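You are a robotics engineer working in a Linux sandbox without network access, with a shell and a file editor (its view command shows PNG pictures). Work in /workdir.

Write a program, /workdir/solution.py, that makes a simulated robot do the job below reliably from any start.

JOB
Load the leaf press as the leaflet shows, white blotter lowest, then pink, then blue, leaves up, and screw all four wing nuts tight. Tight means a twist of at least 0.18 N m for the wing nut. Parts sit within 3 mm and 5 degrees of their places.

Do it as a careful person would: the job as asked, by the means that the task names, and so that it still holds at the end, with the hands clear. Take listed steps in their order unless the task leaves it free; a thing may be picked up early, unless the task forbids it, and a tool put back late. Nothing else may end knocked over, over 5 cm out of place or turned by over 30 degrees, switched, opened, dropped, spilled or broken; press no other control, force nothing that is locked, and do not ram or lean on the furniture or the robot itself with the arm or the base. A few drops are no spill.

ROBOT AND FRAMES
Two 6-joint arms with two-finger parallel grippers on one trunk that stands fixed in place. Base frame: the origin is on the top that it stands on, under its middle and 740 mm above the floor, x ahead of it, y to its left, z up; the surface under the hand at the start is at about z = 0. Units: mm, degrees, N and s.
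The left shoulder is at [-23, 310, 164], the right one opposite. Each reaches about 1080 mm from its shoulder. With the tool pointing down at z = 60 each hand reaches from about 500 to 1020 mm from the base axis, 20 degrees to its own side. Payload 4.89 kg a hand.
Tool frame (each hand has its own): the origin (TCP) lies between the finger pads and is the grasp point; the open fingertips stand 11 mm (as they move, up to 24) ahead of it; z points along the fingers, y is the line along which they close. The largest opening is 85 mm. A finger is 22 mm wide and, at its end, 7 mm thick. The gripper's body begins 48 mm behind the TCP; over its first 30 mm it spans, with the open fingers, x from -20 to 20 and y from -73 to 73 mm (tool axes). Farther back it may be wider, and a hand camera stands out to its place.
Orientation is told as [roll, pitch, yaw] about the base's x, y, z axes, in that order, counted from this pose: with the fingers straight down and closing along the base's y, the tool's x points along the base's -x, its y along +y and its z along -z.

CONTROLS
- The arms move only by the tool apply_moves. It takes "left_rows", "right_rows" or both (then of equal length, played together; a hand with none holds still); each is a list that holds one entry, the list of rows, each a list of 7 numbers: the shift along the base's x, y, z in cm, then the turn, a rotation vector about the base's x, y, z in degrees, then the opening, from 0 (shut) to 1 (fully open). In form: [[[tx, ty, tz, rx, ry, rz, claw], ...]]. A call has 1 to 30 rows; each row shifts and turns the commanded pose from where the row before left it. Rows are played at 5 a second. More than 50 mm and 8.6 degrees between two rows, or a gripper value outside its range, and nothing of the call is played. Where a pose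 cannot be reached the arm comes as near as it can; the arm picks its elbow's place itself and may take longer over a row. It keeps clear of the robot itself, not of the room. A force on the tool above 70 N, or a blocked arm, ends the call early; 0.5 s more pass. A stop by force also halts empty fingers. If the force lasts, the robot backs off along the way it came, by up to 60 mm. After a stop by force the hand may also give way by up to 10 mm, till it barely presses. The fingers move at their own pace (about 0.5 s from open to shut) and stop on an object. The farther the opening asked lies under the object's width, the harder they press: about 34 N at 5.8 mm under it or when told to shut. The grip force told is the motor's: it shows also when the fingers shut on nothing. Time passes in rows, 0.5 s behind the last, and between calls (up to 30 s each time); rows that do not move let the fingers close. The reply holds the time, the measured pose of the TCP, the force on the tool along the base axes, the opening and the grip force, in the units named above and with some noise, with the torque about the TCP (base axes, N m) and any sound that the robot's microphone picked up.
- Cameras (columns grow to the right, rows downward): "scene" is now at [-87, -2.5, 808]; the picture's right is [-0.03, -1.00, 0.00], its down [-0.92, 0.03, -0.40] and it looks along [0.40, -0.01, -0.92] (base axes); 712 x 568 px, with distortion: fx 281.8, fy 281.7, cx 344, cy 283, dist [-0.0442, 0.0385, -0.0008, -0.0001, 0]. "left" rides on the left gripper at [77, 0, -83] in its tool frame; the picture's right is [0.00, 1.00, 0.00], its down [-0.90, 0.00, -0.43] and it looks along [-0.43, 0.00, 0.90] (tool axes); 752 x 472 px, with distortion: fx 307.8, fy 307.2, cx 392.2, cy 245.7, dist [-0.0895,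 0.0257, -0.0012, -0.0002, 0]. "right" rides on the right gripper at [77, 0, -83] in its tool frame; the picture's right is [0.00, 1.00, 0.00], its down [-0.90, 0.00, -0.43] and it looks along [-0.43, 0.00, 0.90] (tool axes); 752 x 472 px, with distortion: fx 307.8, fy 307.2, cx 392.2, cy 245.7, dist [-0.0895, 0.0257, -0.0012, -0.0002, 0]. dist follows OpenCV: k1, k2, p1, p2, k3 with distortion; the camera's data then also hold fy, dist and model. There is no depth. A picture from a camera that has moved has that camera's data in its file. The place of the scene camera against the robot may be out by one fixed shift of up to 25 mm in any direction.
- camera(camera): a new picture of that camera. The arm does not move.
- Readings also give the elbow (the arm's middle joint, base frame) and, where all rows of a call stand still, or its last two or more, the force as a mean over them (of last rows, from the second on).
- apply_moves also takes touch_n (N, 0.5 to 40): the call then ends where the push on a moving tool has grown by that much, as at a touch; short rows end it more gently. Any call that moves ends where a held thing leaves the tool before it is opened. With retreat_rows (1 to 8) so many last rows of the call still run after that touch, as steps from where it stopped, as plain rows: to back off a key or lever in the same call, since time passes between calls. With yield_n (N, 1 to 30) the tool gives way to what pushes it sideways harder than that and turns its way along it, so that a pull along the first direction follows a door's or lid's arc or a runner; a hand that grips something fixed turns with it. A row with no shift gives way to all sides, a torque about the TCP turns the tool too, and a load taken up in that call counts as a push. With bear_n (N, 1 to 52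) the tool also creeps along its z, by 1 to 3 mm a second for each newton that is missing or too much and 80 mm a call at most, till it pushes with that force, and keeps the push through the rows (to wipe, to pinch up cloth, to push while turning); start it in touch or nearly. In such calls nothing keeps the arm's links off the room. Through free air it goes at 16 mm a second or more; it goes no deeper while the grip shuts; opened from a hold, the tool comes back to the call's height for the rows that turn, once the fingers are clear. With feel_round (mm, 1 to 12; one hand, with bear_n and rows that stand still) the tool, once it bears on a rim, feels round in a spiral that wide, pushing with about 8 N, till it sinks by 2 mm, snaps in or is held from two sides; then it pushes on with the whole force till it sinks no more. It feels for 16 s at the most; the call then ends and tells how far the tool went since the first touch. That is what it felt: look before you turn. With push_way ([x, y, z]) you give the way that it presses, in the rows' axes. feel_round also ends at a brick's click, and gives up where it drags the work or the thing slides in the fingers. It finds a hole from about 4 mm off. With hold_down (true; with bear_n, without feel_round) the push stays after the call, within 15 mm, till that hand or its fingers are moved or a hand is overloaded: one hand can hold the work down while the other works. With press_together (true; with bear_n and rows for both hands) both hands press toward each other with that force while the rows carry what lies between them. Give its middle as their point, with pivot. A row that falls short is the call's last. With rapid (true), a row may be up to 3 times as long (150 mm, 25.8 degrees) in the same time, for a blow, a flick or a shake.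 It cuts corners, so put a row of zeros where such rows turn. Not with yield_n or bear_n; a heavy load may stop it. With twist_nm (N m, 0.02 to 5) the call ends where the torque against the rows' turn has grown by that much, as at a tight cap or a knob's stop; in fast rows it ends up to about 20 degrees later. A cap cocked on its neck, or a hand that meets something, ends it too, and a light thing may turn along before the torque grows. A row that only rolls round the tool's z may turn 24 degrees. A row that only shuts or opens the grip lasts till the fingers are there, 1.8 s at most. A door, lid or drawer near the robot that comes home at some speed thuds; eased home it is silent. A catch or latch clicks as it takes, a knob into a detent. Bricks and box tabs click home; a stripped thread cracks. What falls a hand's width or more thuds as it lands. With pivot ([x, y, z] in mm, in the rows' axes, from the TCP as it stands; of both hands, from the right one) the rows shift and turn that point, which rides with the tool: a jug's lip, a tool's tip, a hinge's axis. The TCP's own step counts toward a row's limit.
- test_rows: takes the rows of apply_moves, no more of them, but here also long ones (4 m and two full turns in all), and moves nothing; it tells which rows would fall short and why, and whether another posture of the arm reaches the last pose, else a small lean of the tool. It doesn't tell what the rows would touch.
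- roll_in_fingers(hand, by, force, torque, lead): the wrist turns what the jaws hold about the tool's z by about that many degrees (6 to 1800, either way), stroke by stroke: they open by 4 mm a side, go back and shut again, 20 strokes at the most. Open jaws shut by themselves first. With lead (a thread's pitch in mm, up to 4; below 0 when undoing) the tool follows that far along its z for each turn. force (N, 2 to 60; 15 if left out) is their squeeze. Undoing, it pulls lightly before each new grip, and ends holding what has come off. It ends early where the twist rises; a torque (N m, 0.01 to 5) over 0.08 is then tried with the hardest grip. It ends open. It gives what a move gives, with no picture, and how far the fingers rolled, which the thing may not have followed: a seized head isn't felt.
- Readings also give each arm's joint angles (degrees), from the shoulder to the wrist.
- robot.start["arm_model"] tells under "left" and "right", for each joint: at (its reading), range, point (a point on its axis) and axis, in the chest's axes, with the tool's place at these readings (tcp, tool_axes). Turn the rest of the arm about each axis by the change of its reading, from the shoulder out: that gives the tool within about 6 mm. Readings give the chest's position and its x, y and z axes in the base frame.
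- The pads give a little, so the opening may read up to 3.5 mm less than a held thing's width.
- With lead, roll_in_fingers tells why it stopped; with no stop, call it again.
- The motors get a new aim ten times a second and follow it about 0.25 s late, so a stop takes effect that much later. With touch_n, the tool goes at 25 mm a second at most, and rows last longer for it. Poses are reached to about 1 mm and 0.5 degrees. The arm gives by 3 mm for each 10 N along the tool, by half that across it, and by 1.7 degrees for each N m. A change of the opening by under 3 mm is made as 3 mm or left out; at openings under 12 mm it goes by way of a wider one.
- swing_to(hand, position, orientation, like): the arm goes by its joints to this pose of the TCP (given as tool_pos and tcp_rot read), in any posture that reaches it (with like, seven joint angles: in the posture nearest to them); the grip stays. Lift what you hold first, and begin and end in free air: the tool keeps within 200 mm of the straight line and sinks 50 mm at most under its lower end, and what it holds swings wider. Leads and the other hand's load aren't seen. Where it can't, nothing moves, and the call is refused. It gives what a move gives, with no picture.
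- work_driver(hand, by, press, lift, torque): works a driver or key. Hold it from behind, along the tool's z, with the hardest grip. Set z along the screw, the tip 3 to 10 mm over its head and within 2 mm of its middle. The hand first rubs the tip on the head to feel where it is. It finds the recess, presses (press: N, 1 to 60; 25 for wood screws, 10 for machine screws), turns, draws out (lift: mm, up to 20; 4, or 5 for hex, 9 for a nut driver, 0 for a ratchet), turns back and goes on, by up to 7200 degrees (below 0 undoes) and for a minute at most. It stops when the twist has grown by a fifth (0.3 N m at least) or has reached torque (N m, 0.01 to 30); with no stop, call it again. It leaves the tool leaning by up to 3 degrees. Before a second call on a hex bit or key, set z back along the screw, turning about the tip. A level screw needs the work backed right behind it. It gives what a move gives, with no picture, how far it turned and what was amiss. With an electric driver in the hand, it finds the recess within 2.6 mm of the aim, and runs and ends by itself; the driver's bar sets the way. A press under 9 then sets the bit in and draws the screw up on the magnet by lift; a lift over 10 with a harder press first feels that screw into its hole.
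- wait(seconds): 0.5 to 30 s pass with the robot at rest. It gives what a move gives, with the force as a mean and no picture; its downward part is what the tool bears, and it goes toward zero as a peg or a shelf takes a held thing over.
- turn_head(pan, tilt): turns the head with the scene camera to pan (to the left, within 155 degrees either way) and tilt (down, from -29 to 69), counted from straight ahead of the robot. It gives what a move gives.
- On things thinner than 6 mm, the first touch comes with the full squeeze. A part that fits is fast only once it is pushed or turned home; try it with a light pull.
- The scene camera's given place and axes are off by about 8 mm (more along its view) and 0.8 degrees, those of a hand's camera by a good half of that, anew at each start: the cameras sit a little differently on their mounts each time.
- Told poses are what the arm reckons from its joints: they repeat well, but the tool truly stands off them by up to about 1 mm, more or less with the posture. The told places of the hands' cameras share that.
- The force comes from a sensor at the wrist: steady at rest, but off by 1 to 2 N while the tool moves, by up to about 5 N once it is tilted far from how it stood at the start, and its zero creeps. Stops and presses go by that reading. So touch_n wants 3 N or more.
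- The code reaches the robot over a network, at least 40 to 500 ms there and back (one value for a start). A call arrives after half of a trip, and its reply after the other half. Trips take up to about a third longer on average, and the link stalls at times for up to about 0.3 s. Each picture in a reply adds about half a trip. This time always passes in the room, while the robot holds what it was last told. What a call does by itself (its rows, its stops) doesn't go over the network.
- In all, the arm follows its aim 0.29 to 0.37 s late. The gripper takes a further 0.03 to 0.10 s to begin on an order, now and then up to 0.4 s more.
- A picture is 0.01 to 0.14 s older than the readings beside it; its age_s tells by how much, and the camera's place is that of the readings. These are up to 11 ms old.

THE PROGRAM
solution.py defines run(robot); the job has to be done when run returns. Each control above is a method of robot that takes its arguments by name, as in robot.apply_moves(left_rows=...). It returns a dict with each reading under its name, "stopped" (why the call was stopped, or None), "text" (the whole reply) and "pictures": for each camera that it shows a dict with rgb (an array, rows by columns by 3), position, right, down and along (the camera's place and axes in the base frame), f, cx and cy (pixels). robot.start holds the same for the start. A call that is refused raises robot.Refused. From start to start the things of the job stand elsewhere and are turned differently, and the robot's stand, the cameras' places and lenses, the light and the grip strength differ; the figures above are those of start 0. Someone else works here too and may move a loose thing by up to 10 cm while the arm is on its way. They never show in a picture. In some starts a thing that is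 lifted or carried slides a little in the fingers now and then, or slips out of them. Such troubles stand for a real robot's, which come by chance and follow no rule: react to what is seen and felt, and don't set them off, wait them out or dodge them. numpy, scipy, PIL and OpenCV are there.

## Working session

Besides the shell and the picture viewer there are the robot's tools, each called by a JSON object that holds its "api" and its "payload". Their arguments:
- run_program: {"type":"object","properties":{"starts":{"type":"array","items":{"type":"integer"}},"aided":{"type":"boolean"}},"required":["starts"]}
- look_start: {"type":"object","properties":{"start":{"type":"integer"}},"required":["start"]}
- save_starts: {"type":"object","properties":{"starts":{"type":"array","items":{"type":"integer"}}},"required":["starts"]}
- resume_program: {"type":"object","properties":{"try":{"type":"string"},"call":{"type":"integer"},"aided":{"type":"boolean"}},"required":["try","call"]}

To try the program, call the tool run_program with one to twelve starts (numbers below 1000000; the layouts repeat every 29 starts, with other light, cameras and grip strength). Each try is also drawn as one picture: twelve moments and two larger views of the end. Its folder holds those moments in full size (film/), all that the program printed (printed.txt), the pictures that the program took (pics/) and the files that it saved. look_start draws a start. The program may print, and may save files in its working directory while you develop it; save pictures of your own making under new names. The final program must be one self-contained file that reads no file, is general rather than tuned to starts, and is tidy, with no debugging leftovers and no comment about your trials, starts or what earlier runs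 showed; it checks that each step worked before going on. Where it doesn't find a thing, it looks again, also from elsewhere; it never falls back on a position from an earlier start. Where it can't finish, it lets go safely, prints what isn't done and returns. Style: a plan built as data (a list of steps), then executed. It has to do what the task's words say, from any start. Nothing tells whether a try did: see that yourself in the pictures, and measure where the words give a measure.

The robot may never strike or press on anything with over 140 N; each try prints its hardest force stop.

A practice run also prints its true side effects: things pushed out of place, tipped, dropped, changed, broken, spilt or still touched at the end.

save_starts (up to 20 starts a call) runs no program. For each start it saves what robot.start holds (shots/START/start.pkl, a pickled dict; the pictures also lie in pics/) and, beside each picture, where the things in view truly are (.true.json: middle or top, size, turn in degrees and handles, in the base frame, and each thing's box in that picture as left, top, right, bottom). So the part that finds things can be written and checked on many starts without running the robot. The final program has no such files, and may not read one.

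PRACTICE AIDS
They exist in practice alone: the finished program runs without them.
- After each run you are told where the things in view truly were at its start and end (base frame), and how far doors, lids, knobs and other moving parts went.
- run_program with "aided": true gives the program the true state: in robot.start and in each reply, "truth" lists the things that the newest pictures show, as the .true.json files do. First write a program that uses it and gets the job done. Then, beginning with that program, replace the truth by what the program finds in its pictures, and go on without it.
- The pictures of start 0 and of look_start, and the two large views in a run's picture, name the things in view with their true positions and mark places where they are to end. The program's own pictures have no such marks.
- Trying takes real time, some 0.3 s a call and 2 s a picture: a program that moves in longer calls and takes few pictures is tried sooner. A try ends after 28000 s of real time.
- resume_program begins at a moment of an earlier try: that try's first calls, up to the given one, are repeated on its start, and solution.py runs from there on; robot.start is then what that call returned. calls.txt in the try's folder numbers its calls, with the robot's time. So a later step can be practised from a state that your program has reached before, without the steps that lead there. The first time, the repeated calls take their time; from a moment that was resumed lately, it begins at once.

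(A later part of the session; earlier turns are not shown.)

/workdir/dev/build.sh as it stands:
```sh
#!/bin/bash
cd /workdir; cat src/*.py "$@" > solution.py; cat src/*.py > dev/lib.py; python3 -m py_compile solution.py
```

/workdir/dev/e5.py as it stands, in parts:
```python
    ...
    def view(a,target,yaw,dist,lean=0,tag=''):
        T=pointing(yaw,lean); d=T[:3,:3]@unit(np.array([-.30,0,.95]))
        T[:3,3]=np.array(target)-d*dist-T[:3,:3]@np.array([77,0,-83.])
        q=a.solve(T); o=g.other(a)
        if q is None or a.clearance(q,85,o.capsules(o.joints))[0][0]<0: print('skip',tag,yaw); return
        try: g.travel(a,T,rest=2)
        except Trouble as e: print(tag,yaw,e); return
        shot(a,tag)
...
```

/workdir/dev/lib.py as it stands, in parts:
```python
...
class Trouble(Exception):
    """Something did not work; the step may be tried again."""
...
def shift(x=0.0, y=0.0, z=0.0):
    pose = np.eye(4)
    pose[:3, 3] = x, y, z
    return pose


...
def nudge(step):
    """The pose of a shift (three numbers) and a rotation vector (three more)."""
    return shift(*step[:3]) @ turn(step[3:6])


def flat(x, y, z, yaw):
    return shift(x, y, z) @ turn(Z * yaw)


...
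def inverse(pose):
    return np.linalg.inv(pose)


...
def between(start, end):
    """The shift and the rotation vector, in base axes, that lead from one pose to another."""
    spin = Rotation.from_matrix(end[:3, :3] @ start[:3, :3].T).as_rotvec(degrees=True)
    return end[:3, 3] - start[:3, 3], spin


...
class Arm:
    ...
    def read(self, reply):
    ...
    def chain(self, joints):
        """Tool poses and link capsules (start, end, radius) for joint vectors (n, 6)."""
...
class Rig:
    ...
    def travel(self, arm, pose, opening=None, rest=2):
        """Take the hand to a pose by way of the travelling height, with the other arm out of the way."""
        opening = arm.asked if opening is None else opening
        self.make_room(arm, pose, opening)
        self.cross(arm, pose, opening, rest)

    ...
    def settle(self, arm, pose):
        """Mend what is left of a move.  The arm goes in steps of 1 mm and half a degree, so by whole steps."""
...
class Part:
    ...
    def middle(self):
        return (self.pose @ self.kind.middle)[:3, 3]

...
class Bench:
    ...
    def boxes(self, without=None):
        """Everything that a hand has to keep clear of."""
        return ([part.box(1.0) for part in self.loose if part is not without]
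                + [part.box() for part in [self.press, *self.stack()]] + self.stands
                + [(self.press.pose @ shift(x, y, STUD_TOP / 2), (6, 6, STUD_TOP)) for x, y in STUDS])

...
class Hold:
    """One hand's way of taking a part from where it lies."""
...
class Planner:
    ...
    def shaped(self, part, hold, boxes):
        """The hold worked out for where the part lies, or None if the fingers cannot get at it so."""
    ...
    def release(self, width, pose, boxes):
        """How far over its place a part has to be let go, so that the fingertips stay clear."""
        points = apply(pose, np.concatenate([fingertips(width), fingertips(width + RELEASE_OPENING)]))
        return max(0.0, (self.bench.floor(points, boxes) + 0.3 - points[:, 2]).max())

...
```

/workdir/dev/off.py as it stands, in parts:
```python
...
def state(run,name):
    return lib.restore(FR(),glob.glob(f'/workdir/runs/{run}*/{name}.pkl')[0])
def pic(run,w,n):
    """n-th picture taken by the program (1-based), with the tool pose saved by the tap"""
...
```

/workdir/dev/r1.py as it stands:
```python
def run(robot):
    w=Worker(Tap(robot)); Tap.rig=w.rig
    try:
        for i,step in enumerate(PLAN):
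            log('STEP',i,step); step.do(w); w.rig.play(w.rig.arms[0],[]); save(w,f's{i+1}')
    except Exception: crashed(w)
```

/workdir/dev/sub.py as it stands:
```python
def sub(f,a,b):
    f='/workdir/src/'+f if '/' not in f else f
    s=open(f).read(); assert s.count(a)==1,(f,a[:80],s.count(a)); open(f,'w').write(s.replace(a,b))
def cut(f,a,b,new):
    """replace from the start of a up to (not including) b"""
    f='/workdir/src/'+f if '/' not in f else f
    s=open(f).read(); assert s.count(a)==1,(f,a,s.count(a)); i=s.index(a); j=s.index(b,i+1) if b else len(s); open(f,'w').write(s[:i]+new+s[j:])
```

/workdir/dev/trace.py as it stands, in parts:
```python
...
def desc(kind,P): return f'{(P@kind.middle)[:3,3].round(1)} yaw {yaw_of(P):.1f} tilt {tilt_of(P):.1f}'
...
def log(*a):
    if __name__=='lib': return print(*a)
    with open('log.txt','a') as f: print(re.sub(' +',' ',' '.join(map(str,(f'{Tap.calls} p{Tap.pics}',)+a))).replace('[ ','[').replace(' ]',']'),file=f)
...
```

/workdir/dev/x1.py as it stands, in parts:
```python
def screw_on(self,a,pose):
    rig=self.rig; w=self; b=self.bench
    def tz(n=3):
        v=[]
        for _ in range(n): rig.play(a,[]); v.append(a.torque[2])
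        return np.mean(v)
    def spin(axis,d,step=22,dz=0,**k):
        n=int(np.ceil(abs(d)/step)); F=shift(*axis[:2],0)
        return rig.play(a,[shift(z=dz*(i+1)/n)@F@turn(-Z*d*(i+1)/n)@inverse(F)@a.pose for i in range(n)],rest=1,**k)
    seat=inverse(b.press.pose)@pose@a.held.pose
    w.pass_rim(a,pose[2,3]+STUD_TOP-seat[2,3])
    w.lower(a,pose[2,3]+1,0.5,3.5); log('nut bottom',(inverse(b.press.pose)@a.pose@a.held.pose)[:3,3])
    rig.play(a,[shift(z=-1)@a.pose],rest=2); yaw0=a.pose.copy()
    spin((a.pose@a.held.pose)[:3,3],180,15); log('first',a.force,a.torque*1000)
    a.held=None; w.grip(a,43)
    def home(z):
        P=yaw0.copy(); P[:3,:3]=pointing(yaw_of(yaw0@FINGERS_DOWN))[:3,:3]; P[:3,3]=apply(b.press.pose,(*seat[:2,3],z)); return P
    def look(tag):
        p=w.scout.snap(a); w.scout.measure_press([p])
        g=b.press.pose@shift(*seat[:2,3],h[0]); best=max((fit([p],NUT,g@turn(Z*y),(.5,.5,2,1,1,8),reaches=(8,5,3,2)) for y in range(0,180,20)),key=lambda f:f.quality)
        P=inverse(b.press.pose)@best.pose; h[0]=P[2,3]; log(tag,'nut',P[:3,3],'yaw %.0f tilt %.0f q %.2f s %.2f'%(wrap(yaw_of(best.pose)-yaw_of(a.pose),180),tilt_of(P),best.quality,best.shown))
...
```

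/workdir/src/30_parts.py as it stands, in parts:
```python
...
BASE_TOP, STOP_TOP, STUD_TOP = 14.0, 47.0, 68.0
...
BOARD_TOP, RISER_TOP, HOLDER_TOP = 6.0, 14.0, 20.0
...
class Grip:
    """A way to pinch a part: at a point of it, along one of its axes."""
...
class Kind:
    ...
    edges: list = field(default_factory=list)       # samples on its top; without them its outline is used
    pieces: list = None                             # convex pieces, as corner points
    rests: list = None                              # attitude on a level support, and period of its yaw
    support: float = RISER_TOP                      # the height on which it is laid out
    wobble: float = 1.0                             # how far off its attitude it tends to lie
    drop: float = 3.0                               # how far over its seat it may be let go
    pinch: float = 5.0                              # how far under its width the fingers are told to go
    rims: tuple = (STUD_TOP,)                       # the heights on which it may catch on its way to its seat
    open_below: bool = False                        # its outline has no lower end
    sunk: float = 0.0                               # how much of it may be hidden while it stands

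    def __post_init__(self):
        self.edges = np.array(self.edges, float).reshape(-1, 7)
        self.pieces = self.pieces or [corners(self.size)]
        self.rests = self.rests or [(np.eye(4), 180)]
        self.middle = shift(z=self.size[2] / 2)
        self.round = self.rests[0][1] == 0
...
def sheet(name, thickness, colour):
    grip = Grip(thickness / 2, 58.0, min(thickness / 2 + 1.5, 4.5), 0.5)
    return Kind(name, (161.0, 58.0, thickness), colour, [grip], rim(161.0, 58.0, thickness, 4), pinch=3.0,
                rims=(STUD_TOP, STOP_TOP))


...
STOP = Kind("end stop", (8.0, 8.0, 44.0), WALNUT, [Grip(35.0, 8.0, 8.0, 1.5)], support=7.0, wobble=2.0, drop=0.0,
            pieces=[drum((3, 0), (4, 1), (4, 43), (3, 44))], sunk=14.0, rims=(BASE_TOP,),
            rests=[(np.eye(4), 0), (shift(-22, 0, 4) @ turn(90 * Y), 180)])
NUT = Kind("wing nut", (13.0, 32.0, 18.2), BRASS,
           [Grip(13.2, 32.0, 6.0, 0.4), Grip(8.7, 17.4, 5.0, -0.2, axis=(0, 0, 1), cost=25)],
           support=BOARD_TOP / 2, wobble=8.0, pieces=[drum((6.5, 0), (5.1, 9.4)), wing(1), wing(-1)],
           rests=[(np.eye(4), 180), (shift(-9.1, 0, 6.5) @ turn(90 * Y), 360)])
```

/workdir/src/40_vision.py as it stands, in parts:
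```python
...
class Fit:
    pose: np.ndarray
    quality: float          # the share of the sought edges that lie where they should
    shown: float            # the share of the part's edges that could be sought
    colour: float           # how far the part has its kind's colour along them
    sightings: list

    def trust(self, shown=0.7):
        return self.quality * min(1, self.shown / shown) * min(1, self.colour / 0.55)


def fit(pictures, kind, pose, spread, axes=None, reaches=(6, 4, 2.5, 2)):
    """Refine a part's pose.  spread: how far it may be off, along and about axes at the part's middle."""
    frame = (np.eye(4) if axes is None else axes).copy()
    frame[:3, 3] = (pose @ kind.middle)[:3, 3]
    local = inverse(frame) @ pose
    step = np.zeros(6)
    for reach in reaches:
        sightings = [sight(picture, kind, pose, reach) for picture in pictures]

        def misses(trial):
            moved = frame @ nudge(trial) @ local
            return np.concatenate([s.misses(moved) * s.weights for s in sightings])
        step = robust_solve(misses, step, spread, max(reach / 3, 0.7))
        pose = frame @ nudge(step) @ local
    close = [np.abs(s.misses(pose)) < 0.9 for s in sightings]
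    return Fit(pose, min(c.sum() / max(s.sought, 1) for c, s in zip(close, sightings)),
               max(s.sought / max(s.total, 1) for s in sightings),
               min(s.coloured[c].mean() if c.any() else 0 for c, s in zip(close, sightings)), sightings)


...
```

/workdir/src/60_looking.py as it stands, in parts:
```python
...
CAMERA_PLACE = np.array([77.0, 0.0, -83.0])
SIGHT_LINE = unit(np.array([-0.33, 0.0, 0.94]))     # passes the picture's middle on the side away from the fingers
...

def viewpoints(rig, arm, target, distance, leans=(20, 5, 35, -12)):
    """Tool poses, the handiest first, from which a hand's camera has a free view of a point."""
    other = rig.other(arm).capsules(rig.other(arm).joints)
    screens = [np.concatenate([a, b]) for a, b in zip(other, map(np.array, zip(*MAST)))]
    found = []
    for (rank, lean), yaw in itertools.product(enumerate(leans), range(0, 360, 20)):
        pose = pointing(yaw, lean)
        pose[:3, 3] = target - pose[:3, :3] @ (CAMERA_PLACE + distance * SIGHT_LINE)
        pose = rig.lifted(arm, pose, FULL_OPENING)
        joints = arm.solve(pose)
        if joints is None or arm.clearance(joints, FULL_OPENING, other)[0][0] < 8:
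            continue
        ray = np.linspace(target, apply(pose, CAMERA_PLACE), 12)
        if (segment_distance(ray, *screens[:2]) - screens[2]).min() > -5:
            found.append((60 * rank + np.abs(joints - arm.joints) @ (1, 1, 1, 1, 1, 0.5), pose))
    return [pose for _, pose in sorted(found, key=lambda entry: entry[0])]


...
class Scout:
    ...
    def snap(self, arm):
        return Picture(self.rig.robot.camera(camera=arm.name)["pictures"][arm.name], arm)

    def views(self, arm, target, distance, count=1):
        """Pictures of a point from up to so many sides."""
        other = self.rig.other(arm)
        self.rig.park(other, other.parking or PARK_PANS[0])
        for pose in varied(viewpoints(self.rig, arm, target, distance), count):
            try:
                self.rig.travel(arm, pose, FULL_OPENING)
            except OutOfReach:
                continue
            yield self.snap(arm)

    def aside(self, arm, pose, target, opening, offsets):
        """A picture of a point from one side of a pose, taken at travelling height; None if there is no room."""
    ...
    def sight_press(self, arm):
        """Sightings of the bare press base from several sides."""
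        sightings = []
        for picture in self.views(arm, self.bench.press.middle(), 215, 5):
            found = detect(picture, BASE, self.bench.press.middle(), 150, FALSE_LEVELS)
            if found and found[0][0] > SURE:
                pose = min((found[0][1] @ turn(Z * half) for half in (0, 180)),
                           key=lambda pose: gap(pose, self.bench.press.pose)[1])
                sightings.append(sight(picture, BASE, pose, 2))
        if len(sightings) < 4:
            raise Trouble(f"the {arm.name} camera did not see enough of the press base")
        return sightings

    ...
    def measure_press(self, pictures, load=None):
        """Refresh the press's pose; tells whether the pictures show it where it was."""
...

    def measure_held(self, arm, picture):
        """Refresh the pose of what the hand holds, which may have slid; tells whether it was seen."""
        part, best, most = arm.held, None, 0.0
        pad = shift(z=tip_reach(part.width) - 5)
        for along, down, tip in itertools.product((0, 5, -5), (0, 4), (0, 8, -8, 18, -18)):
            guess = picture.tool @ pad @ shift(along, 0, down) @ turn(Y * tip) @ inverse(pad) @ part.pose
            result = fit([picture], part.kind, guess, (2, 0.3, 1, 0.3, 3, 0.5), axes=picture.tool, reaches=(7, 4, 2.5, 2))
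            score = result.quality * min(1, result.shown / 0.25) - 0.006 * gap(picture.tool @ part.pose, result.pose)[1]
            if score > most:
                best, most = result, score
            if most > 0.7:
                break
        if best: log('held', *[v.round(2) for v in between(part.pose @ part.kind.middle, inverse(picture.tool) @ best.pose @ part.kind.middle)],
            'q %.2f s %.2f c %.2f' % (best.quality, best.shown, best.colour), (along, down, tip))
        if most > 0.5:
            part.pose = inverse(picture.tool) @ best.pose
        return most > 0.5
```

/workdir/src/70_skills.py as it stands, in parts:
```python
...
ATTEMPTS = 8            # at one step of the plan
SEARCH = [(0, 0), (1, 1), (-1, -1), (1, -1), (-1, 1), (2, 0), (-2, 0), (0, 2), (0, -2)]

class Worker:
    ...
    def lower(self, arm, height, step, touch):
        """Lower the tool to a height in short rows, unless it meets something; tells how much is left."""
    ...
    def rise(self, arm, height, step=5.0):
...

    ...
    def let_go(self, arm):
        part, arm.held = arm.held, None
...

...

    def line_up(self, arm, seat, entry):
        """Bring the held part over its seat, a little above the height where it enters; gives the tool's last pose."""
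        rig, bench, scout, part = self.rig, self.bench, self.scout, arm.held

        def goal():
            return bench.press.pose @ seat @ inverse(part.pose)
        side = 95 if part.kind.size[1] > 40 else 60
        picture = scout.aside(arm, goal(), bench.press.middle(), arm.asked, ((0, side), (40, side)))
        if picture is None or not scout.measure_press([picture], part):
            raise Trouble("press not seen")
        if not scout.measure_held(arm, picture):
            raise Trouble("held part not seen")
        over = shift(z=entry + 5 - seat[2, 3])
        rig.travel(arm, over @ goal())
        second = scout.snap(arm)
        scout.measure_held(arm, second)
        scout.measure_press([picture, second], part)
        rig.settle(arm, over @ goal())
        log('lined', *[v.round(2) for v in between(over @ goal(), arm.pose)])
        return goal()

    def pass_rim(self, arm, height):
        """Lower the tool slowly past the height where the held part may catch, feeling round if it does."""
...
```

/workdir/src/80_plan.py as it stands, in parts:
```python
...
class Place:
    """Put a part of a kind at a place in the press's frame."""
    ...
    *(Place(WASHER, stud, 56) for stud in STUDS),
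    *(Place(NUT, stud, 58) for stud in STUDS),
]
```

View /workdir/view/a.png

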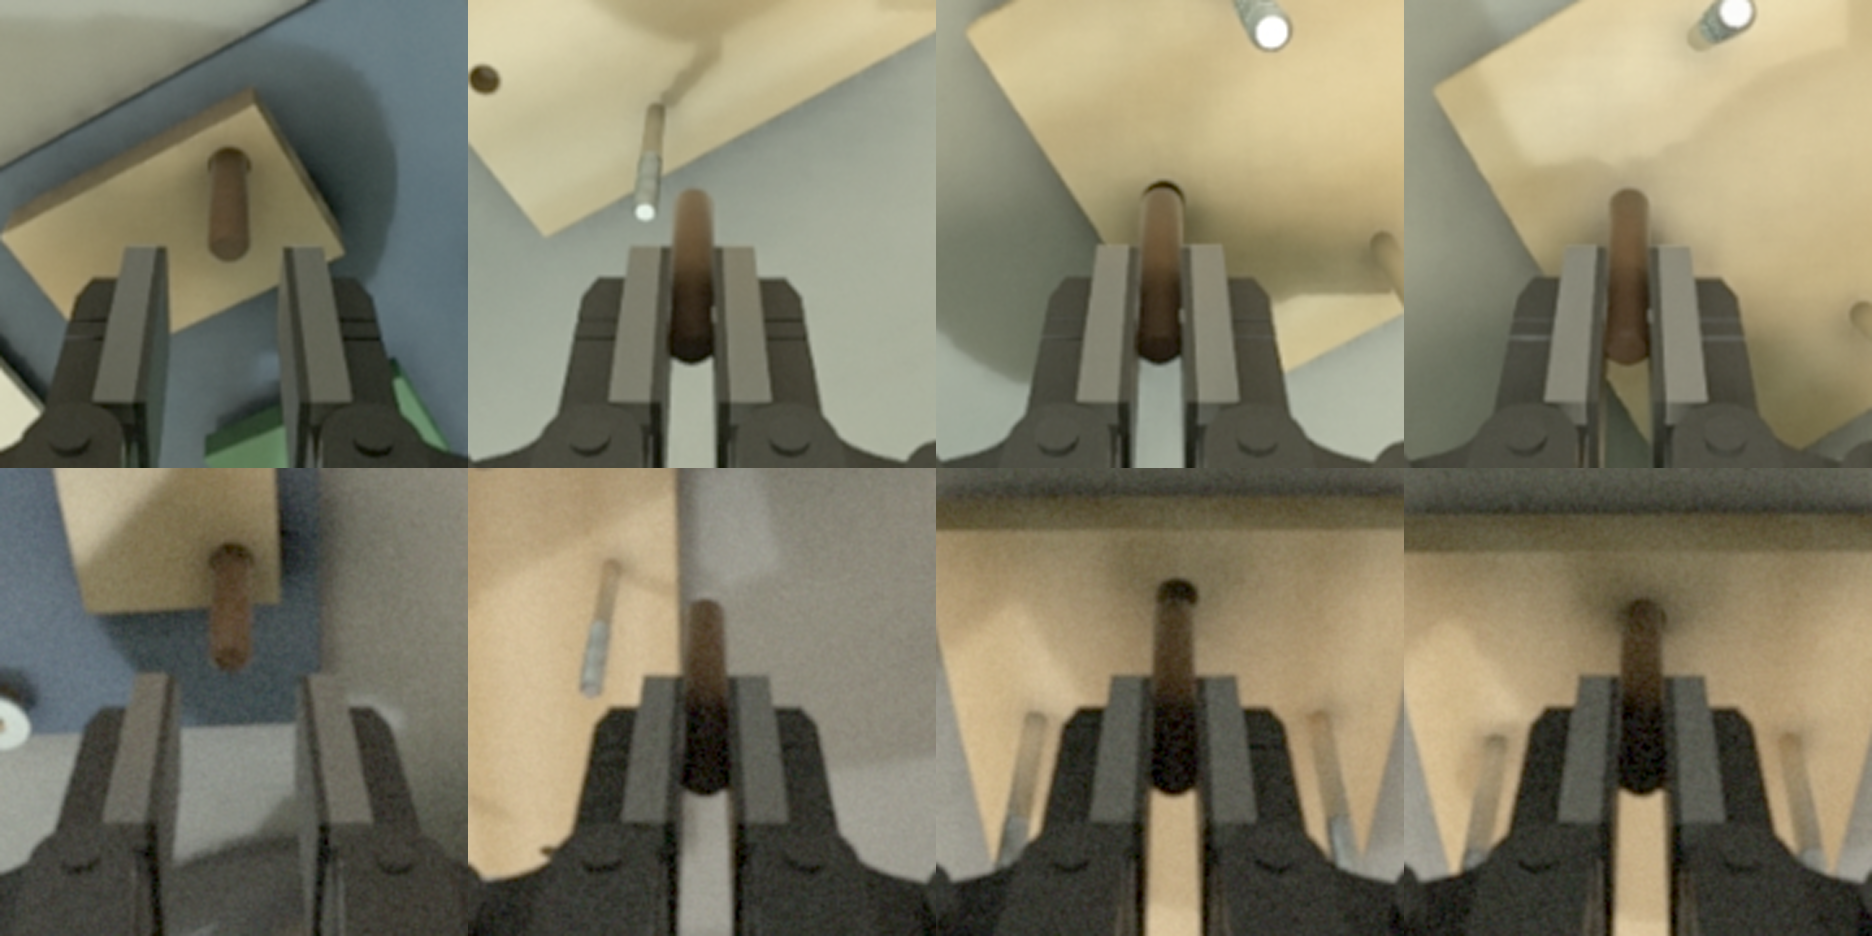

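```bash
cd /workdir
PYTHONPATH=dev python3 - <<'E'
from sub import *
sub('40_vision.py','''def fit(pictures, kind, pose, spread, axes=None, reaches=(6, 4, 2.5, 2)):
    """Refine a part's pose.  spread: how far it may be off, along and about axes at the part's middle."""
''','''def fit(pictures, kind, pose, spread, axes=None, reaches=(6, 4, 2.5, 2), guess=(0, 0, 0, 0, 0, 0)):
    """Refine a part's pose.

    spread: how far it may be off, along and about axes at the part's middle.  guess: where the search begins.
    """
''')
sub('40_vision.py','''    step = np.zeros(6)
    for reach in reaches:
''','''    step = np.array(guess, float)
    pose = frame @ nudge(step) @ local
    for reach in reaches:
''')
sub('40_vision.py',"    sightings: list\n","    sightings: list\n    step: np.ndarray        # from the pose with which it began\n")
sub('40_vision.py',"for c, s in zip(close, sightings)), sightings)","for c, s in zip(close, sightings)), sightings, step)")
cut('60_looking.py','    def measure_held',None,'''    def measure_held(self, arm, picture, refine=True):
        """Refresh the pose of what the hand holds; tells whether it has slid or turned in the fingers.

        The camera lies in the plane in which a part can slide, so it tells little about the way along its view.
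        """
        part = arm.held
        pose, closing = picture.tool @ part.pose, picture.tool[:3, 1]
        axes = flat(0, 0, 0, np.degrees(np.arctan2(-closing[0], closing[1])))

        def attempt(spread, down=0, tip=0):
            return fit([picture], part.kind, pose, spread, axes, (7, 4, 2.5, 2), (0, 0, -down, 0, tip, 0))

        def merit(result):
            return result.quality * min(1, result.shown / 0.25) - 0.004 * np.abs(result.step).sum()
        steady = attempt((1.5, 0.5, 0.4, 0.4, 1.5, 1))
        slid = max((attempt((1, 0.5, 8, 0.4, 3, 1), down) for down in (0, 5, 10)), key=merit)
        if max(merit(steady), merit(slid)) < 0.6:
            slid = max([slid] + [attempt((3, 0.5, 5, 0.4, 20, 1), *guess) for guess in itertools.product(
                (0, 4, -3), (4, -4, 9, -9, 16, -16, 25, -25))], key=merit)
        moved = merit(slid) > merit(steady) + 0.1 or abs(steady.step[0]) > 2.3 or abs(steady.step[4]) > 3
        best = slid if moved else steady
        log('held', 'MOVED' * moved, steady.step, '%.2f' % merit(steady), slid.step, '%.2f' % merit(slid))
        if merit(best) > 0.45 and (moved or refine):
            part.pose = inverse(picture.tool) @ best.pose
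        return moved and merit(best) > 0.45
''')
sub('60_looking.py','''def viewpoints(rig, arm, target, distance, leans=(20, 5, 35, -12)):
    """Tool poses, the handiest first, from which a hand's camera has a free view of a point."""''',
'''def viewpoints(rig, arm, target, distance, sway, leans=(20, 5, 35, -12)):
    """Tool poses, the handiest first, from which a hand's camera has a free view of a point that is so far aside."""''')
sub('60_looking.py','(CAMERA_PLACE + distance * SIGHT_LINE)','(CAMERA_PLACE + distance * SIGHT_LINE + sway * Y)')
sub('60_looking.py','def views(self, arm, target, distance, count=1):','def views(self, arm, target, distance, count=1, sway=0.0):')
sub('60_looking.py','viewpoints(self.rig, arm, target, distance), count)','viewpoints(self.rig, arm, target, distance, sway), count)')
sub('60_looking.py','''        for picture in self.views(arm, self.bench.press.middle(), 215, 5):
''','''        for picture in itertools.chain(*(self.views(arm, self.bench.press.middle(), 215, 3, sway) for sway in (90, -90))):
''')
cut('70_skills.py','    def line_up(','    def screw_on','''    def line_up(self, arm, seat, offset):
        """Bring the held part over its seat, a little above its first rim; gives the tool's pose at the seat."""
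        rig, bench, scout, part = self.rig, self.bench, self.scout, arm.held

        def goal():
            return shift(*offset) @ bench.press.pose @ seat @ inverse(part.pose)
        side = 95 if part.kind.size[1] > 40 else 60
        picture = scout.aside(arm, goal(), bench.press.middle(), arm.asked, ((0, side), (40, side)))
        if picture is None or not scout.measure_press([picture], part):
            raise Trouble("press not seen")
        scout.measure_held(arm, picture)
        over = shift(z=part.kind.rims[0] + 9 - seat[2, 3])
        rig.travel(arm, over @ goal())
        second = scout.snap(arm)
        scout.measure_held(arm, second, refine=False)
        scout.measure_press([picture, second], part)
        rig.settle(arm, over @ goal())
        log('lined', *between(over @ goal(), arm.pose))
        return goal()

    def sink(self, arm, seat, pose):
        """Lower the held part past its rims, slowly there, and to its seat; tells whether it got there."""
        part, level = arm.held, pose[2, 3] - seat[2, 3]
        drop = self.planner.release(part.width, pose, self.bench.boxes())
        for rim in [rim for rim in part.kind.rims if rim > seat[2, 3] + drop + 3]:
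            if self.lower(arm, level + rim + 4, 3, TOUCH) > 1.6 or self.lower(arm, level + rim - 3.5, 0.6, TOUCH) > 1.6:
                break
            if part.kind is not STOP and self.scout.measure_held(arm, self.scout.snap(arm), refine=False):
                return False
        else:
            self.lower(arm, pose[2, 3] + (drop or -3), 1.2, TOUCH)
        left = arm.pose[2, 3] - pose[2, 3] - drop
        log('sunk', '%.1f drop %.1f' % (left, drop))
        if part.kind is STOP and left > part.kind.slack:       # it stands on the base, which tells how it sits in the hand
            part.pose = inverse(arm.pose) @ shift(z=level + BASE_TOP - arm.pose[2, 3]) @ arm.pose @ part.pose
        return left <= part.kind.slack

    def insert(self, arm, seat):
        part = arm.held
        for offset in SEARCH:
            pose = self.line_up(arm, seat, offset)
            if self.sink(arm, seat, pose):
                break
            self.rise(arm, pose[2, 3] + part.kind.rims[0] + 6 - seat[2, 3] - arm.pose[2, 3])
        else:
            raise Trouble(f"the {part.kind.name} does not go in")
        if part.kind is NUT:
            return self.screw_on(arm, pose)
        self.let_go(arm)
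        self.bench.built.append(Part(part.kind, seat))
        self.rise(arm, 40, 20)
        picture = self.scout.snap(arm)
        result = fit([picture], part.kind.look(seat), self.bench.press.pose @ seat, (2, 2, 3, 2, 2, 2))
        log('placed', desc(part.kind, inverse(self.bench.press.pose) @ result.pose), 'q %.2f s %.2f c %.2f' % (result.quality, result.shown, result.colour))

''')
sub('70_skills.py','SEARCH = [(0, 0), (1, 1), (-1, -1), (1, -1), (-1, 1), (2, 0), (-2, 0), (0, 2), (0, -2)]','TOUCH = 3.5             # N\nSEARCH = [(0, 0), (0, 0), (1, 1), (-1, -1), (1, -1), (-1, 1), (2, 0), (-2, 0), (0, 2), (0, -2)]')
sub('30_parts.py','''    open_below: bool''','''    slack: float = 3.0                              # how far over its seat it may seem to be when it is there
    open_below: bool''')
sub('30_parts.py','rims=(BASE_TOP,),','rims=(BASE_TOP,), slack=5.0,')
sub('30_parts.py','support=BOARD_TOP / 2, wobble=8.0,','support=BOARD_TOP / 2, wobble=8.0, slack=2.5,')
sub('30_parts.py','Grip(thickness / 2, 58.0, min(thickness / 2 + 1.5, 4.5), 0.5)','Grip(thickness / 2, 58.0, max(thickness / 2 + 1.5, 8 - thickness / 2), 0.5)')
sub('30_parts.py','pinch=3.0,\n','pinch=3.0, drop=8.0,\n')
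sub('80_plan.py','Place(NUT, stud, 58)','Place(NUT, stud, 63)')
s=open('dev/x1.py').read()
s=s.replace("""    w.pass_rim(a,pose[2,3]+STUD_TOP-seat[2,3])
    w.lower(a,pose[2,3]+1,0.5,3.5); log""","    log")
open('dev/x1.py','w').write(s)
E
dev/build.sh dev/trace.py dev/x1.py dev/r1.py; export OMP_NUM_THREADS=1; cat > /tmp/t.py <<'E'
import sys; sys.path.insert(0,'/workdir/dev')
from off import *
for r in ('028_start2','028_start3'):
    w=state(r,'end'); a=w.rig.arms[0]; p=pic(r,w,22)
    L=open(f'/workdir/runs/{r}/log.txt').read()
    lean=0 if r[-1]=='2' else -10
    part=Part(STOP,shift(0,0,7)); hold=w.planner.shaped(part,Hold(a,STOP.grips[0],0,lean),[])
    for dz in (0,-5):
        a.held=Part(STOP,inverse(hold.tool)@shift(z=-dz),8)
        for n in (23,24,25):
            t=time.time(); w.scout.measure_held(a,pic(r,w,n),n==23)
        print(round(time.time()-t,2))
E
python3 /tmp/t.py
```

```text
Traceback (most recent call last):
  File "/tmp/t.py", line 11, in <module>
    t=time.time(); w.scout.measure_held(a,pic(r,w,n),n==23)
                   ~~~~~~~~~~~~~~~~~~~~^^^^^^^^^^^^^^^^^^^^
  File "/workdir/dev/lib.py", line 1504, in measure_held
    log('held', 'MOVED' * moved, steady.step, '%.2f' % merit(steady), slid.step, '%.2f' % merit(slid))
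                ~~~~~~~~^~~~~~~
TypeError: can't multiply sequence by non-int of type 'numpy.bool'
```

```bash
cd /workdir && sed -i "s/'MOVED' \* moved/'MOVED' * int(moved)/" src/60_looking.py && dev/build.sh dev/trace.py dev/x1.py dev/r1.py; export OMP_NUM_THREADS=1; python3 /tmp/t.py
```

```text
held MOVED [-0.4 -0.7 -0.1 -0.1 -0.9 -0. ] 0.51 [ 0.4 -1.1 -1.5  0.  -1.   0. ] 0.79
held  [-0.2  0.4  0.   0.2  0.1 -0.2] 0.77 [-0.1  0.4 -0.2  0.2  0.2 -0.2] 0.74
held  [ 0.  -0.1 -0.   0.3  0.7 -0.8] 0.86 [ 0.5 -0.1 -2.2  0.3  1.7 -0.7] 0.85
0.06
held MOVED [-1.  -0.5  0.  -0.2  1.2  0. ] 0.29 [ 0.2 -0.9 -6.1 -0.  -0.8 -0. ] 0.60
held  [-0.3  0.2 -0.   0.2 -0.1 -0.1] 0.75 [-0.   0.2 -0.5  0.2  0.  -0.1] 0.78
held  [-0.1 -0.2 -0.   0.3  0.3 -0.7] 0.82 [ 0.6 -0.3 -2.9  0.3  1.6 -0.8] 0.85
0.06
held  [ 0.6 -0.4 -0.  -0.2 -0.8 -0. ] 0.69 [ 0.2 -0.4  0.4 -0.2 -1.1 -0. ] 0.69
held  [ 0.   0.4 -0.1  0.1  0.4  0. ] 1.00 [ 0.5  0.4 -0.5  0.   0.7  0. ] 0.99
held  [ 0.   0.3 -0.   0.2  0.1  0.1] 0.75 [ 0.3  0.3 -0.3  0.1  0.2  0. ] 0.75
0.07
held MOVED [-2.  -0.6 -0.1 -0.2  0.  -0. ] 0.43 [ 0.1 -0.4 -4.5 -0.2 -1.1 -0. ] 0.67
held  [ 0.   0.4 -0.1  0.1  0.4  0. ] 1.00 [ 0.4  0.4 -0.5  0.1  0.7  0. ] 0.99
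held  [ 0.   0.3 -0.   0.1  0.1  0.1] 0.76 [ 0.3  0.3 -0.3  0.1  0.3  0. ] 0.75
0.06
```

```bash
cd /workdir && sed -i "s/attempt((1.5, 0.5, 0.4/attempt((1.5, 1, 0.4/; s/attempt((1, 0.5, 8/attempt((1, 1, 8/; s/attempt((3, 0.5, 5/attempt((3, 1, 5/" src/60_looking.py && dev/build.sh dev/trace.py dev/x1.py dev/r1.py; cat > dev/lg.sh <<'E'
#!/bin/bash
# lg.sh RUN [max lines] : notable log lines
cd /workdir; for d in runs/$1*; do echo "== $d"; grep -v " seen \| held \[\| press \[\| lined\| placed\|saved\|STEP\| move \|gripped\| felt \| touch\| sunk -\| sunk 0\| sunk 1\.\|found {}\| eye " $d/log.txt | cut -c1-${3:-220} | head -${2:-60}; done
E
chmod +x dev/lg.sh
```

```text
(no output)
```

{"api": "run_program", "payload": {"starts": [2,3]}}

```text
start 2: the program ran to its end; ended at 651 s after 343 calls; force stops 0; side effects: none; picture: runs/029_start2/film.png
truly, at the start (base frame, mm): leaf press base middle [327.0, -71.0, 34.0], turned -55.0 degrees; end stop middle [308.0, 151.0, 29.0], turned -90.0 degrees; end stop middle [264.0, 127.0, 29.0], turned -90.0 degrees; ivy blotter middle [426.0, 149.0, 16.0], turned 0.0 degrees; drying card middle [427.0, -439.0, 16.0], turned -1.0 degrees; fern blotter middle [425.0, 325.0, 16.0], turned 0.0 degrees; drying card middle [428.0, -263.0, 16.0], turned -1.0 degrees; willow blotter middle [426.0, 237.0, 16.0], turned 0.0 degrees; drying card middle [427.0, -351.0, 16.0], turned -1.0 degrees; pressing plate middle [283.0, 279.0, 19.0], turned -90.0 degrees; clamp batten middle [294.0, -466.0, 12.0], turned -91.0 degrees; wide washer middle [215.0, 341.0, 15.0], turned -90.0 degrees; wide washer middle [215.0, 291.0, 15.0], turned -90.0 degrees; wide washer middle [216.0, 241.0, 15.0], turned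 -90.0 degrees; wide washer middle [216.0, 191.0, 15.0], turned -90.0 degrees; wing nut middle [303.0, -255.0, 13.0], turned 133.0 degrees
truly, at the end (base frame, mm): leaf press base middle [327.0, -71.0, 34.0], turned -55.0 degrees; end stop middle [277.0, -1.0, 25.0], turned 35.0 degrees; drying card middle [327.0, -71.0, 32.0], turned 125.0 degrees; fern blotter middle [326.0, -72.0, 22.0], turned -55.0 degrees; drying card middle [327.0, -72.0, 19.0], turned -55.0 degrees; willow blotter middle [326.0, -71.0, 29.0], turned -55.0 degrees; drying card middle [326.0, -72.0, 26.0], turned -55.0 degrees; pressing plate middle [327.0, -72.0, 39.0], turned -55.0 degrees; clamp batten middle [186.0, -344.0, 6.0], turned 88.0 degrees; clamp batten middle [294.0, -466.0, 12.0], turned -91.0 degrees; wing nut middle [304.0, -256.0, 12.0], turned 133.0 degrees; wing nut middle [209.0, -470.0, 12.0], turned 106.0 degrees; wing nut middle [298.0, -321.0, 12.0], turned 32.0 degrees; wing nut middle [8.0, -273.0, 7.0], turned -135.0 degrees; parts board middle [357.0, -351.0, 7.0], turned -91.0 degrees
Trouble('it did not work') @ place:1725

start 3: the program ran to its end; ended at 2088 s after 1066 calls; force stops 0; side effects: none; picture: runs/029_start3/film.png
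truly, at the start (base frame, mm): leaf press base middle [346.0, 243.0, 34.0], turned 87.0 degrees; end stop middle [293.0, 476.0, 29.0], turned -86.0 degrees; end stop middle [251.0, 449.0, 29.0], turned -86.0 degrees; ivy blotter middle [411.0, 482.0, 16.0], turned 4.0 degrees; drying card middle [435.0, -154.0, 16.0], turned 0.0 degrees; fern blotter middle [400.0, 658.0, 16.0], turned 4.0 degrees; drying card middle [434.0, 22.0, 16.0], turned 0.0 degrees; willow blotter middle [405.0, 570.0, 16.0], turned 4.0 degrees; drying card middle [434.0, -66.0, 16.0], turned 0.0 degrees; pressing plate middle [261.0, 602.0, 19.0], turned -86.0 degrees; clamp batten middle [268.0, 12.0, 12.0], turned 175.0 degrees; clamp batten middle [124.0, -56.0, 6.0], turned -83.0 degrees; wide washer middle [189.0, 660.0, 15.0], turned -86.0 degrees; wide washer middle [192.0, 611.0, 15.0], turned -86.0 degrees; wide washer middle [196.0, 561.0, 15.0], turned -86.0 degrees; wide washer middle [199.0, 511.0, 15.0], turned -86.0 degrees
truly, at the end (base frame, mm): leaf press base middle [351.0, 220.0, 34.0], turned 57.0 degrees; end stop middle [398.0, 292.0, 25.0], turned -21.0 degrees; ivy blotter middle [351.0, 220.0, 16.0], turned 58.0 degrees; drying card middle [351.0, 220.0, 33.0], turned 58.0 degrees; fern blotter middle [351.0, 219.0, 22.0], turned 57.0 degrees; drying card middle [351.0, 220.0, 19.0], turned 58.0 degrees; willow blotter middle [351.0, 219.0, 29.0], turned 57.0 degrees; drying card middle [351.0, 220.0, 26.0], turned 57.0 degrees; pressing plate middle [351.0, 220.0, 39.0], turned -123.0 degrees; clamp batten middle [378.0, 261.0, 50.0], turned 147.0 degrees; clamp batten middle [324.0, 178.0, 50.0], turned -33.0 degrees; wide washer middle [297.0, 195.0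, 57.0], turned -146.0 degrees; wide washer middle [406.0, 243.0, 57.0], turned -27.0 degrees; wide washer middle [350.0, 279.0, 56.0], turned 92.0 degrees; wing nut middle [251.0, -117.0, 12.0], turned -97.0 degrees; wing nut middle [308.0, -121.0, 12.0], turned -12.0 degrees
Trouble('it did not work') @ place:1725
```

```bash
cd /workdir; grep -h " eye " runs/029*/log.txt; dev/lg.sh 029 60 260
```

```text
35 p16 eye right [3.6 -0.3 -10.4] [0.3 -0.6 0.2] [326.9 -71. 6.6] yaw 124.7 tilt 0.1
39 p16 eye right [3.6 -0.1 -10.8] [0.3 -0.6 0.2] [326.9 -71. 7.] yaw 124.7 tilt 0.1
54 p22 eye left [0.4 -4.7 -5.4] [0.4 0.5 -0.4] [326.3 -70. 5.6] yaw 124.8 tilt 0.1
58 p22 eye left [0.6 -4.5 -6.1] [0.5 0.4 -0.3] [326.2 -69.9 6.3] yaw 124.7 tilt 0.1
38 p16 eye right [4.2 -2.4 9.5] [-0. -0.3 -0.1] [346.1 243. 6.2] yaw 86.6 tilt 0.0
42 p16 eye right [4.2 -2.3 9.2] [-0. -0.2 -0.1] [346.1 242.9 6.6] yaw 86.6 tilt 0.0
59 p22 eye left [0.1 1.5 -3.9] [0.3 -0.3 -0.1] [345.6 243.1 6.3] yaw 86.6 tilt 0.0
64 p22 eye left [0.1 1.5 -4.] [0.3 -0.3 -0.1] [345.7 243.1 6.4] yaw 86.6 tilt 0.0
== runs/029_start2
97 p31 sunk 10.1 drop 0.0
297 p85 place the clamp batten at (50, 0): the left hand fell short
303 p87 place the clamp batten at (50, 0): the left hand fell short
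309 p89 place the clamp batten at (50, 0): the left hand fell short
316 p91 place the clamp batten at (50, 0): the left hand fell short
323 p93 place the clamp batten at (50, 0): the left hand fell short
331 p95 place the clamp batten at (50, 0): the left hand fell short
337 p97 place the clamp batten at (50, 0): the left hand fell short
343 p99 place the clamp batten at (50, 0): the left hand fell short
343 p99 CRASH Trouble('it did not work') @ place:1725
== runs/029_start3
104 p31 held MOVED [0.3 0.1 -0. -0. -0.6 -0.] 0.62 [0.3 0.1 0.4 -0. -1.6 -0.] 0.75
108 p31 sunk 11.5 drop 0.0
204 p58 held MOVED [-0.2 -0.7 -0.5 0. 1.2 0.4] 0.69 [-0.1 -0.1 -2.7 -0.1 -0.2 -0.] 0.88
336 p93 sunk 26.2 drop 0.0
428 p117 place the washer at (-50.0, 33.0): the fingers did not close on the washer
484 p130 sunk 4.5 drop 0.0
492 p132 sunk 4.7 drop 0.0
500 p134 sunk 5.3 drop 0.0
509 p137 nut bottom [48.9 34.3 63.3]
511 p137 first [1.4 0.1 -0.2] [170. 10. 10.]
515 p138 start nut [49.9 33.1 62.3] yaw -0 tilt 1 q 0.79 s 1.00
522 p138 stopped: stopped in row 16 (left hand): the held thing left the tool; the commanded pose is now the measured one 15.1 0.9
522 p138 stroke 0 162 15.1 0.9 [1.5 0.3 -0.2] 0.005 0.030 stopped in row 16 (left hand): the held thing left the tool; the comma 
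602 p138 162:18(0) 165:5(1) 168:-5(1) 171:2(1) 174:2(1) 177:-15(0) -180:-5(1) -177:5(0) -174:28(1) -171:5(0) -168:-5(1) -165:-2(1) -162:-25(0) -159:2(2) -156:-15(1) -153:22(1) -150:2(1) -147:-2(1) -144:-15(0) -141:18(1) [-0.1 -0.2 -0.6] 15.6 []
604 p139 k nut [49.6 33.7 61.3] yaw -60 tilt 1 q 0.72 s 1.00
612 p139 stroke 1 180 15.6 0.2 [1.1 -0.3 -0.5] -0.040 0.010 
620 p139 stroke 2 180 15.1 1.5 [0.2 -0.3 -0.5] -0.030 0.000 
628 p139 stroke 3 180 15.6 1.3 [0.6 -0.4 -0.4] -0.020 0.010 
630 p140 k nut [49. 33.3 59.6] yaw -60 tilt 1 q 0.70 s 1.00
638 p140 stroke 4 180 16.1 1.2 [0.6 -0.2 -0.1] -0.030 0.010 
646 p140 stroke 5 180 15.1 1.2 [0.4 -0.2 -0.1] -0.030 -0.010 
653 p140 stroke 6 180 15.6 1.0 [-0.4 -0.4 -0.3] 0.000 -0.010 
655 p141 k nut [49.2 33.4 58.] yaw -59 tilt 1 q 0.70 s 1.00
663 p141 stroke 7 180 16.1 1.3 [0. -0.2 0.4] -0.035 0.020 
670 p141 stroke 8 180 15.1 1.0 [0.1 -0.2 -0.1] -0.010 0.000 
677 p141 stroke 9 180 15.6 1.0 [0. -0.5 -0.3] -0.015 -0.010 
679 p142 k nut [49.1 33.3 56.6] yaw -59 tilt 1 q 0.72 s 1.00
687 p142 stopped: stopped in row 15 (left hand): the torque grew by the amount asked; the commanded pose is now the measured one 14.4 0.1
687 p142 stroke 10 126 14.4 0.1 [0. -0.5 -0.6] -0.005 -0.010 stopped in row 15 (left hand): the torque grew by the amount asked; th 
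767 p142 126:-22(0) 128:-25(0) 131:-18(0) 134:15(2) 137:22(3) 140:62(3) 143:58(3) 146:55(2) 149:75(3) 152:88(3) 155:-15(0) 158:-35(0) 162:48(3) 164:-5(0) 167:45(3) 170:-8(0) 173:45(2) 176:-12(0) 179:65(2) -178:-25(0) [0.6 0. -0.6] 16.1 []
776 p142 stopped: stopped in row 5 (left hand): the torque grew by the amount asked; the commanded pose is now the measured one 14.4 0.1
776 p142 stroke 11 7 14.4 0.1 [0.3 -0.4 -0.2] -0.030 0.010 stopped in row 5 (left hand): the torque grew by the amount asked; the 
856 p142 6:10(0) 9:-20(0) 12:27(0) 15:83(2) 18:20(0) 21:13(0) 24:103(3) 27:20(0) 30:7(0) 33:20(0) 36:10(0) 39:73(1) 42:17(0) 45:40(0) 48:17(1) 51:33(0) 54:50(1) 58:47(0) 60:77(1) 63:30(0) [-3. -0.1 6.9] 15.1 []
866 p142 stopped: stopped in row 8 (left hand): the torque grew by the amount asked; the commanded pose is now the measured one 15.1 0.0
866 p142 stroke 12 63 15.1 0.0 [0.8 -0.8 1.] -0.040 -0.020 stopped in row 8 (left hand): the torque grew by the amount asked; the 
946 p142 62:27(0) 65:10(0) 68:47(0) 71:57(0) 74:10(0) 77:30(0) 80:30(0) 83:33(0) 86:30(1) 89:20(0) 92:73(0) 95:57(0) 98:57(0) 102:60(0) 104:47(0) 107:40(0) 110:43(0) 113:73(0) 116:33(0) 120:53(0) [-0.4 0.4 3.6] 15.1 []
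948 p143 k nut [48.9 34. 56.7] yaw -87 tilt 0 q 0.64 s 1.00
956 p143 stroke 13 180 15.1 0.2 [2.4 0.9 1.8] -0.010 0.020 
965 p143 stroke 14 -180 15.1 0.0 [0.5 -0.8 -0.2] -0.025 -0.010 
972 p143 stroke 15 180 15.1 0.1 [0.3 -0.6 -0.3] -0.010 -0.020 
974 p144 k nut [49.1 33.9 55.5] yaw -70 tilt 0 q 0.47 s 1.00
980 p144 stroke 16 -180 15.1 0.1 [0.1 -0.2 -0.2] -0.010 -0.010 
987 p144 stroke 17 180 15.1 0.0 [0.1 -0.4 -0.3] -0.010 -0.040 
994 p144 stroke 18 180 15.1 0.1 [0.2 -0.6 -0.1] 0.005 0.000 
996 p145 k nut [49.1 34. 54.7] yaw -67 tilt 0 q 0.41 s 1.00
1002 p145 stroke 19 180 15.6 0.1 [0.3 -0.6 -0.4] -0.030 -0.020 
1009 p145 stroke 20 180 15.6 0.1 [0.3 -0.8 -0.5] -0.025 -0.010 
1016 p145 stroke 21 180 14.4 0.1 [0.3 -0.6 -0.2] -0.030 -0.010 
1018 p146 k nut [49.3 34.4 55.1] yaw -26 tilt 0 q 0.49 s 1.00
1024 p146 stroke 22 180 15.6 0.0 [0.3 -0.4 0.3] -0.010 -0.010 
1031 p146 stroke 23 180 14.4 0.0 [-0.3 -0.4 -0.3] -0.025 -0.010 
1038 p147 place the wing nut at (-50.0, -33.0): the wing nut is not where it was
1040 p148 candidate wing nut 0.98 [91. 37.5 10.4] yaw -56.0 tilt 90.9
1042 p149 place the wing nut at (-50.0, -33.0): the wing nut is not where it was
1044 p150 candidate wing nut 1.0 [90.9 37.6 10.4] yaw -55.2 tilt 92.4
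1046 p151 place the wing nut at (-50.0, -33.0): the wing nut is not where it was
1048 p152 candidate wing nut 0.96 [91.1 37.4 9.9] yaw -53.8 tilt 92.1
1050 p153 place the wing nut at (-50.0, -33.0): the wing nut is not where it was
1052 p154 candidate wing nut 1.0 [91.2 37.3 10.4] yaw -71.6 tilt 93.3
1054 p155 place the wing nut at (-50.0, -33.0): the wing nut is not where it was
```

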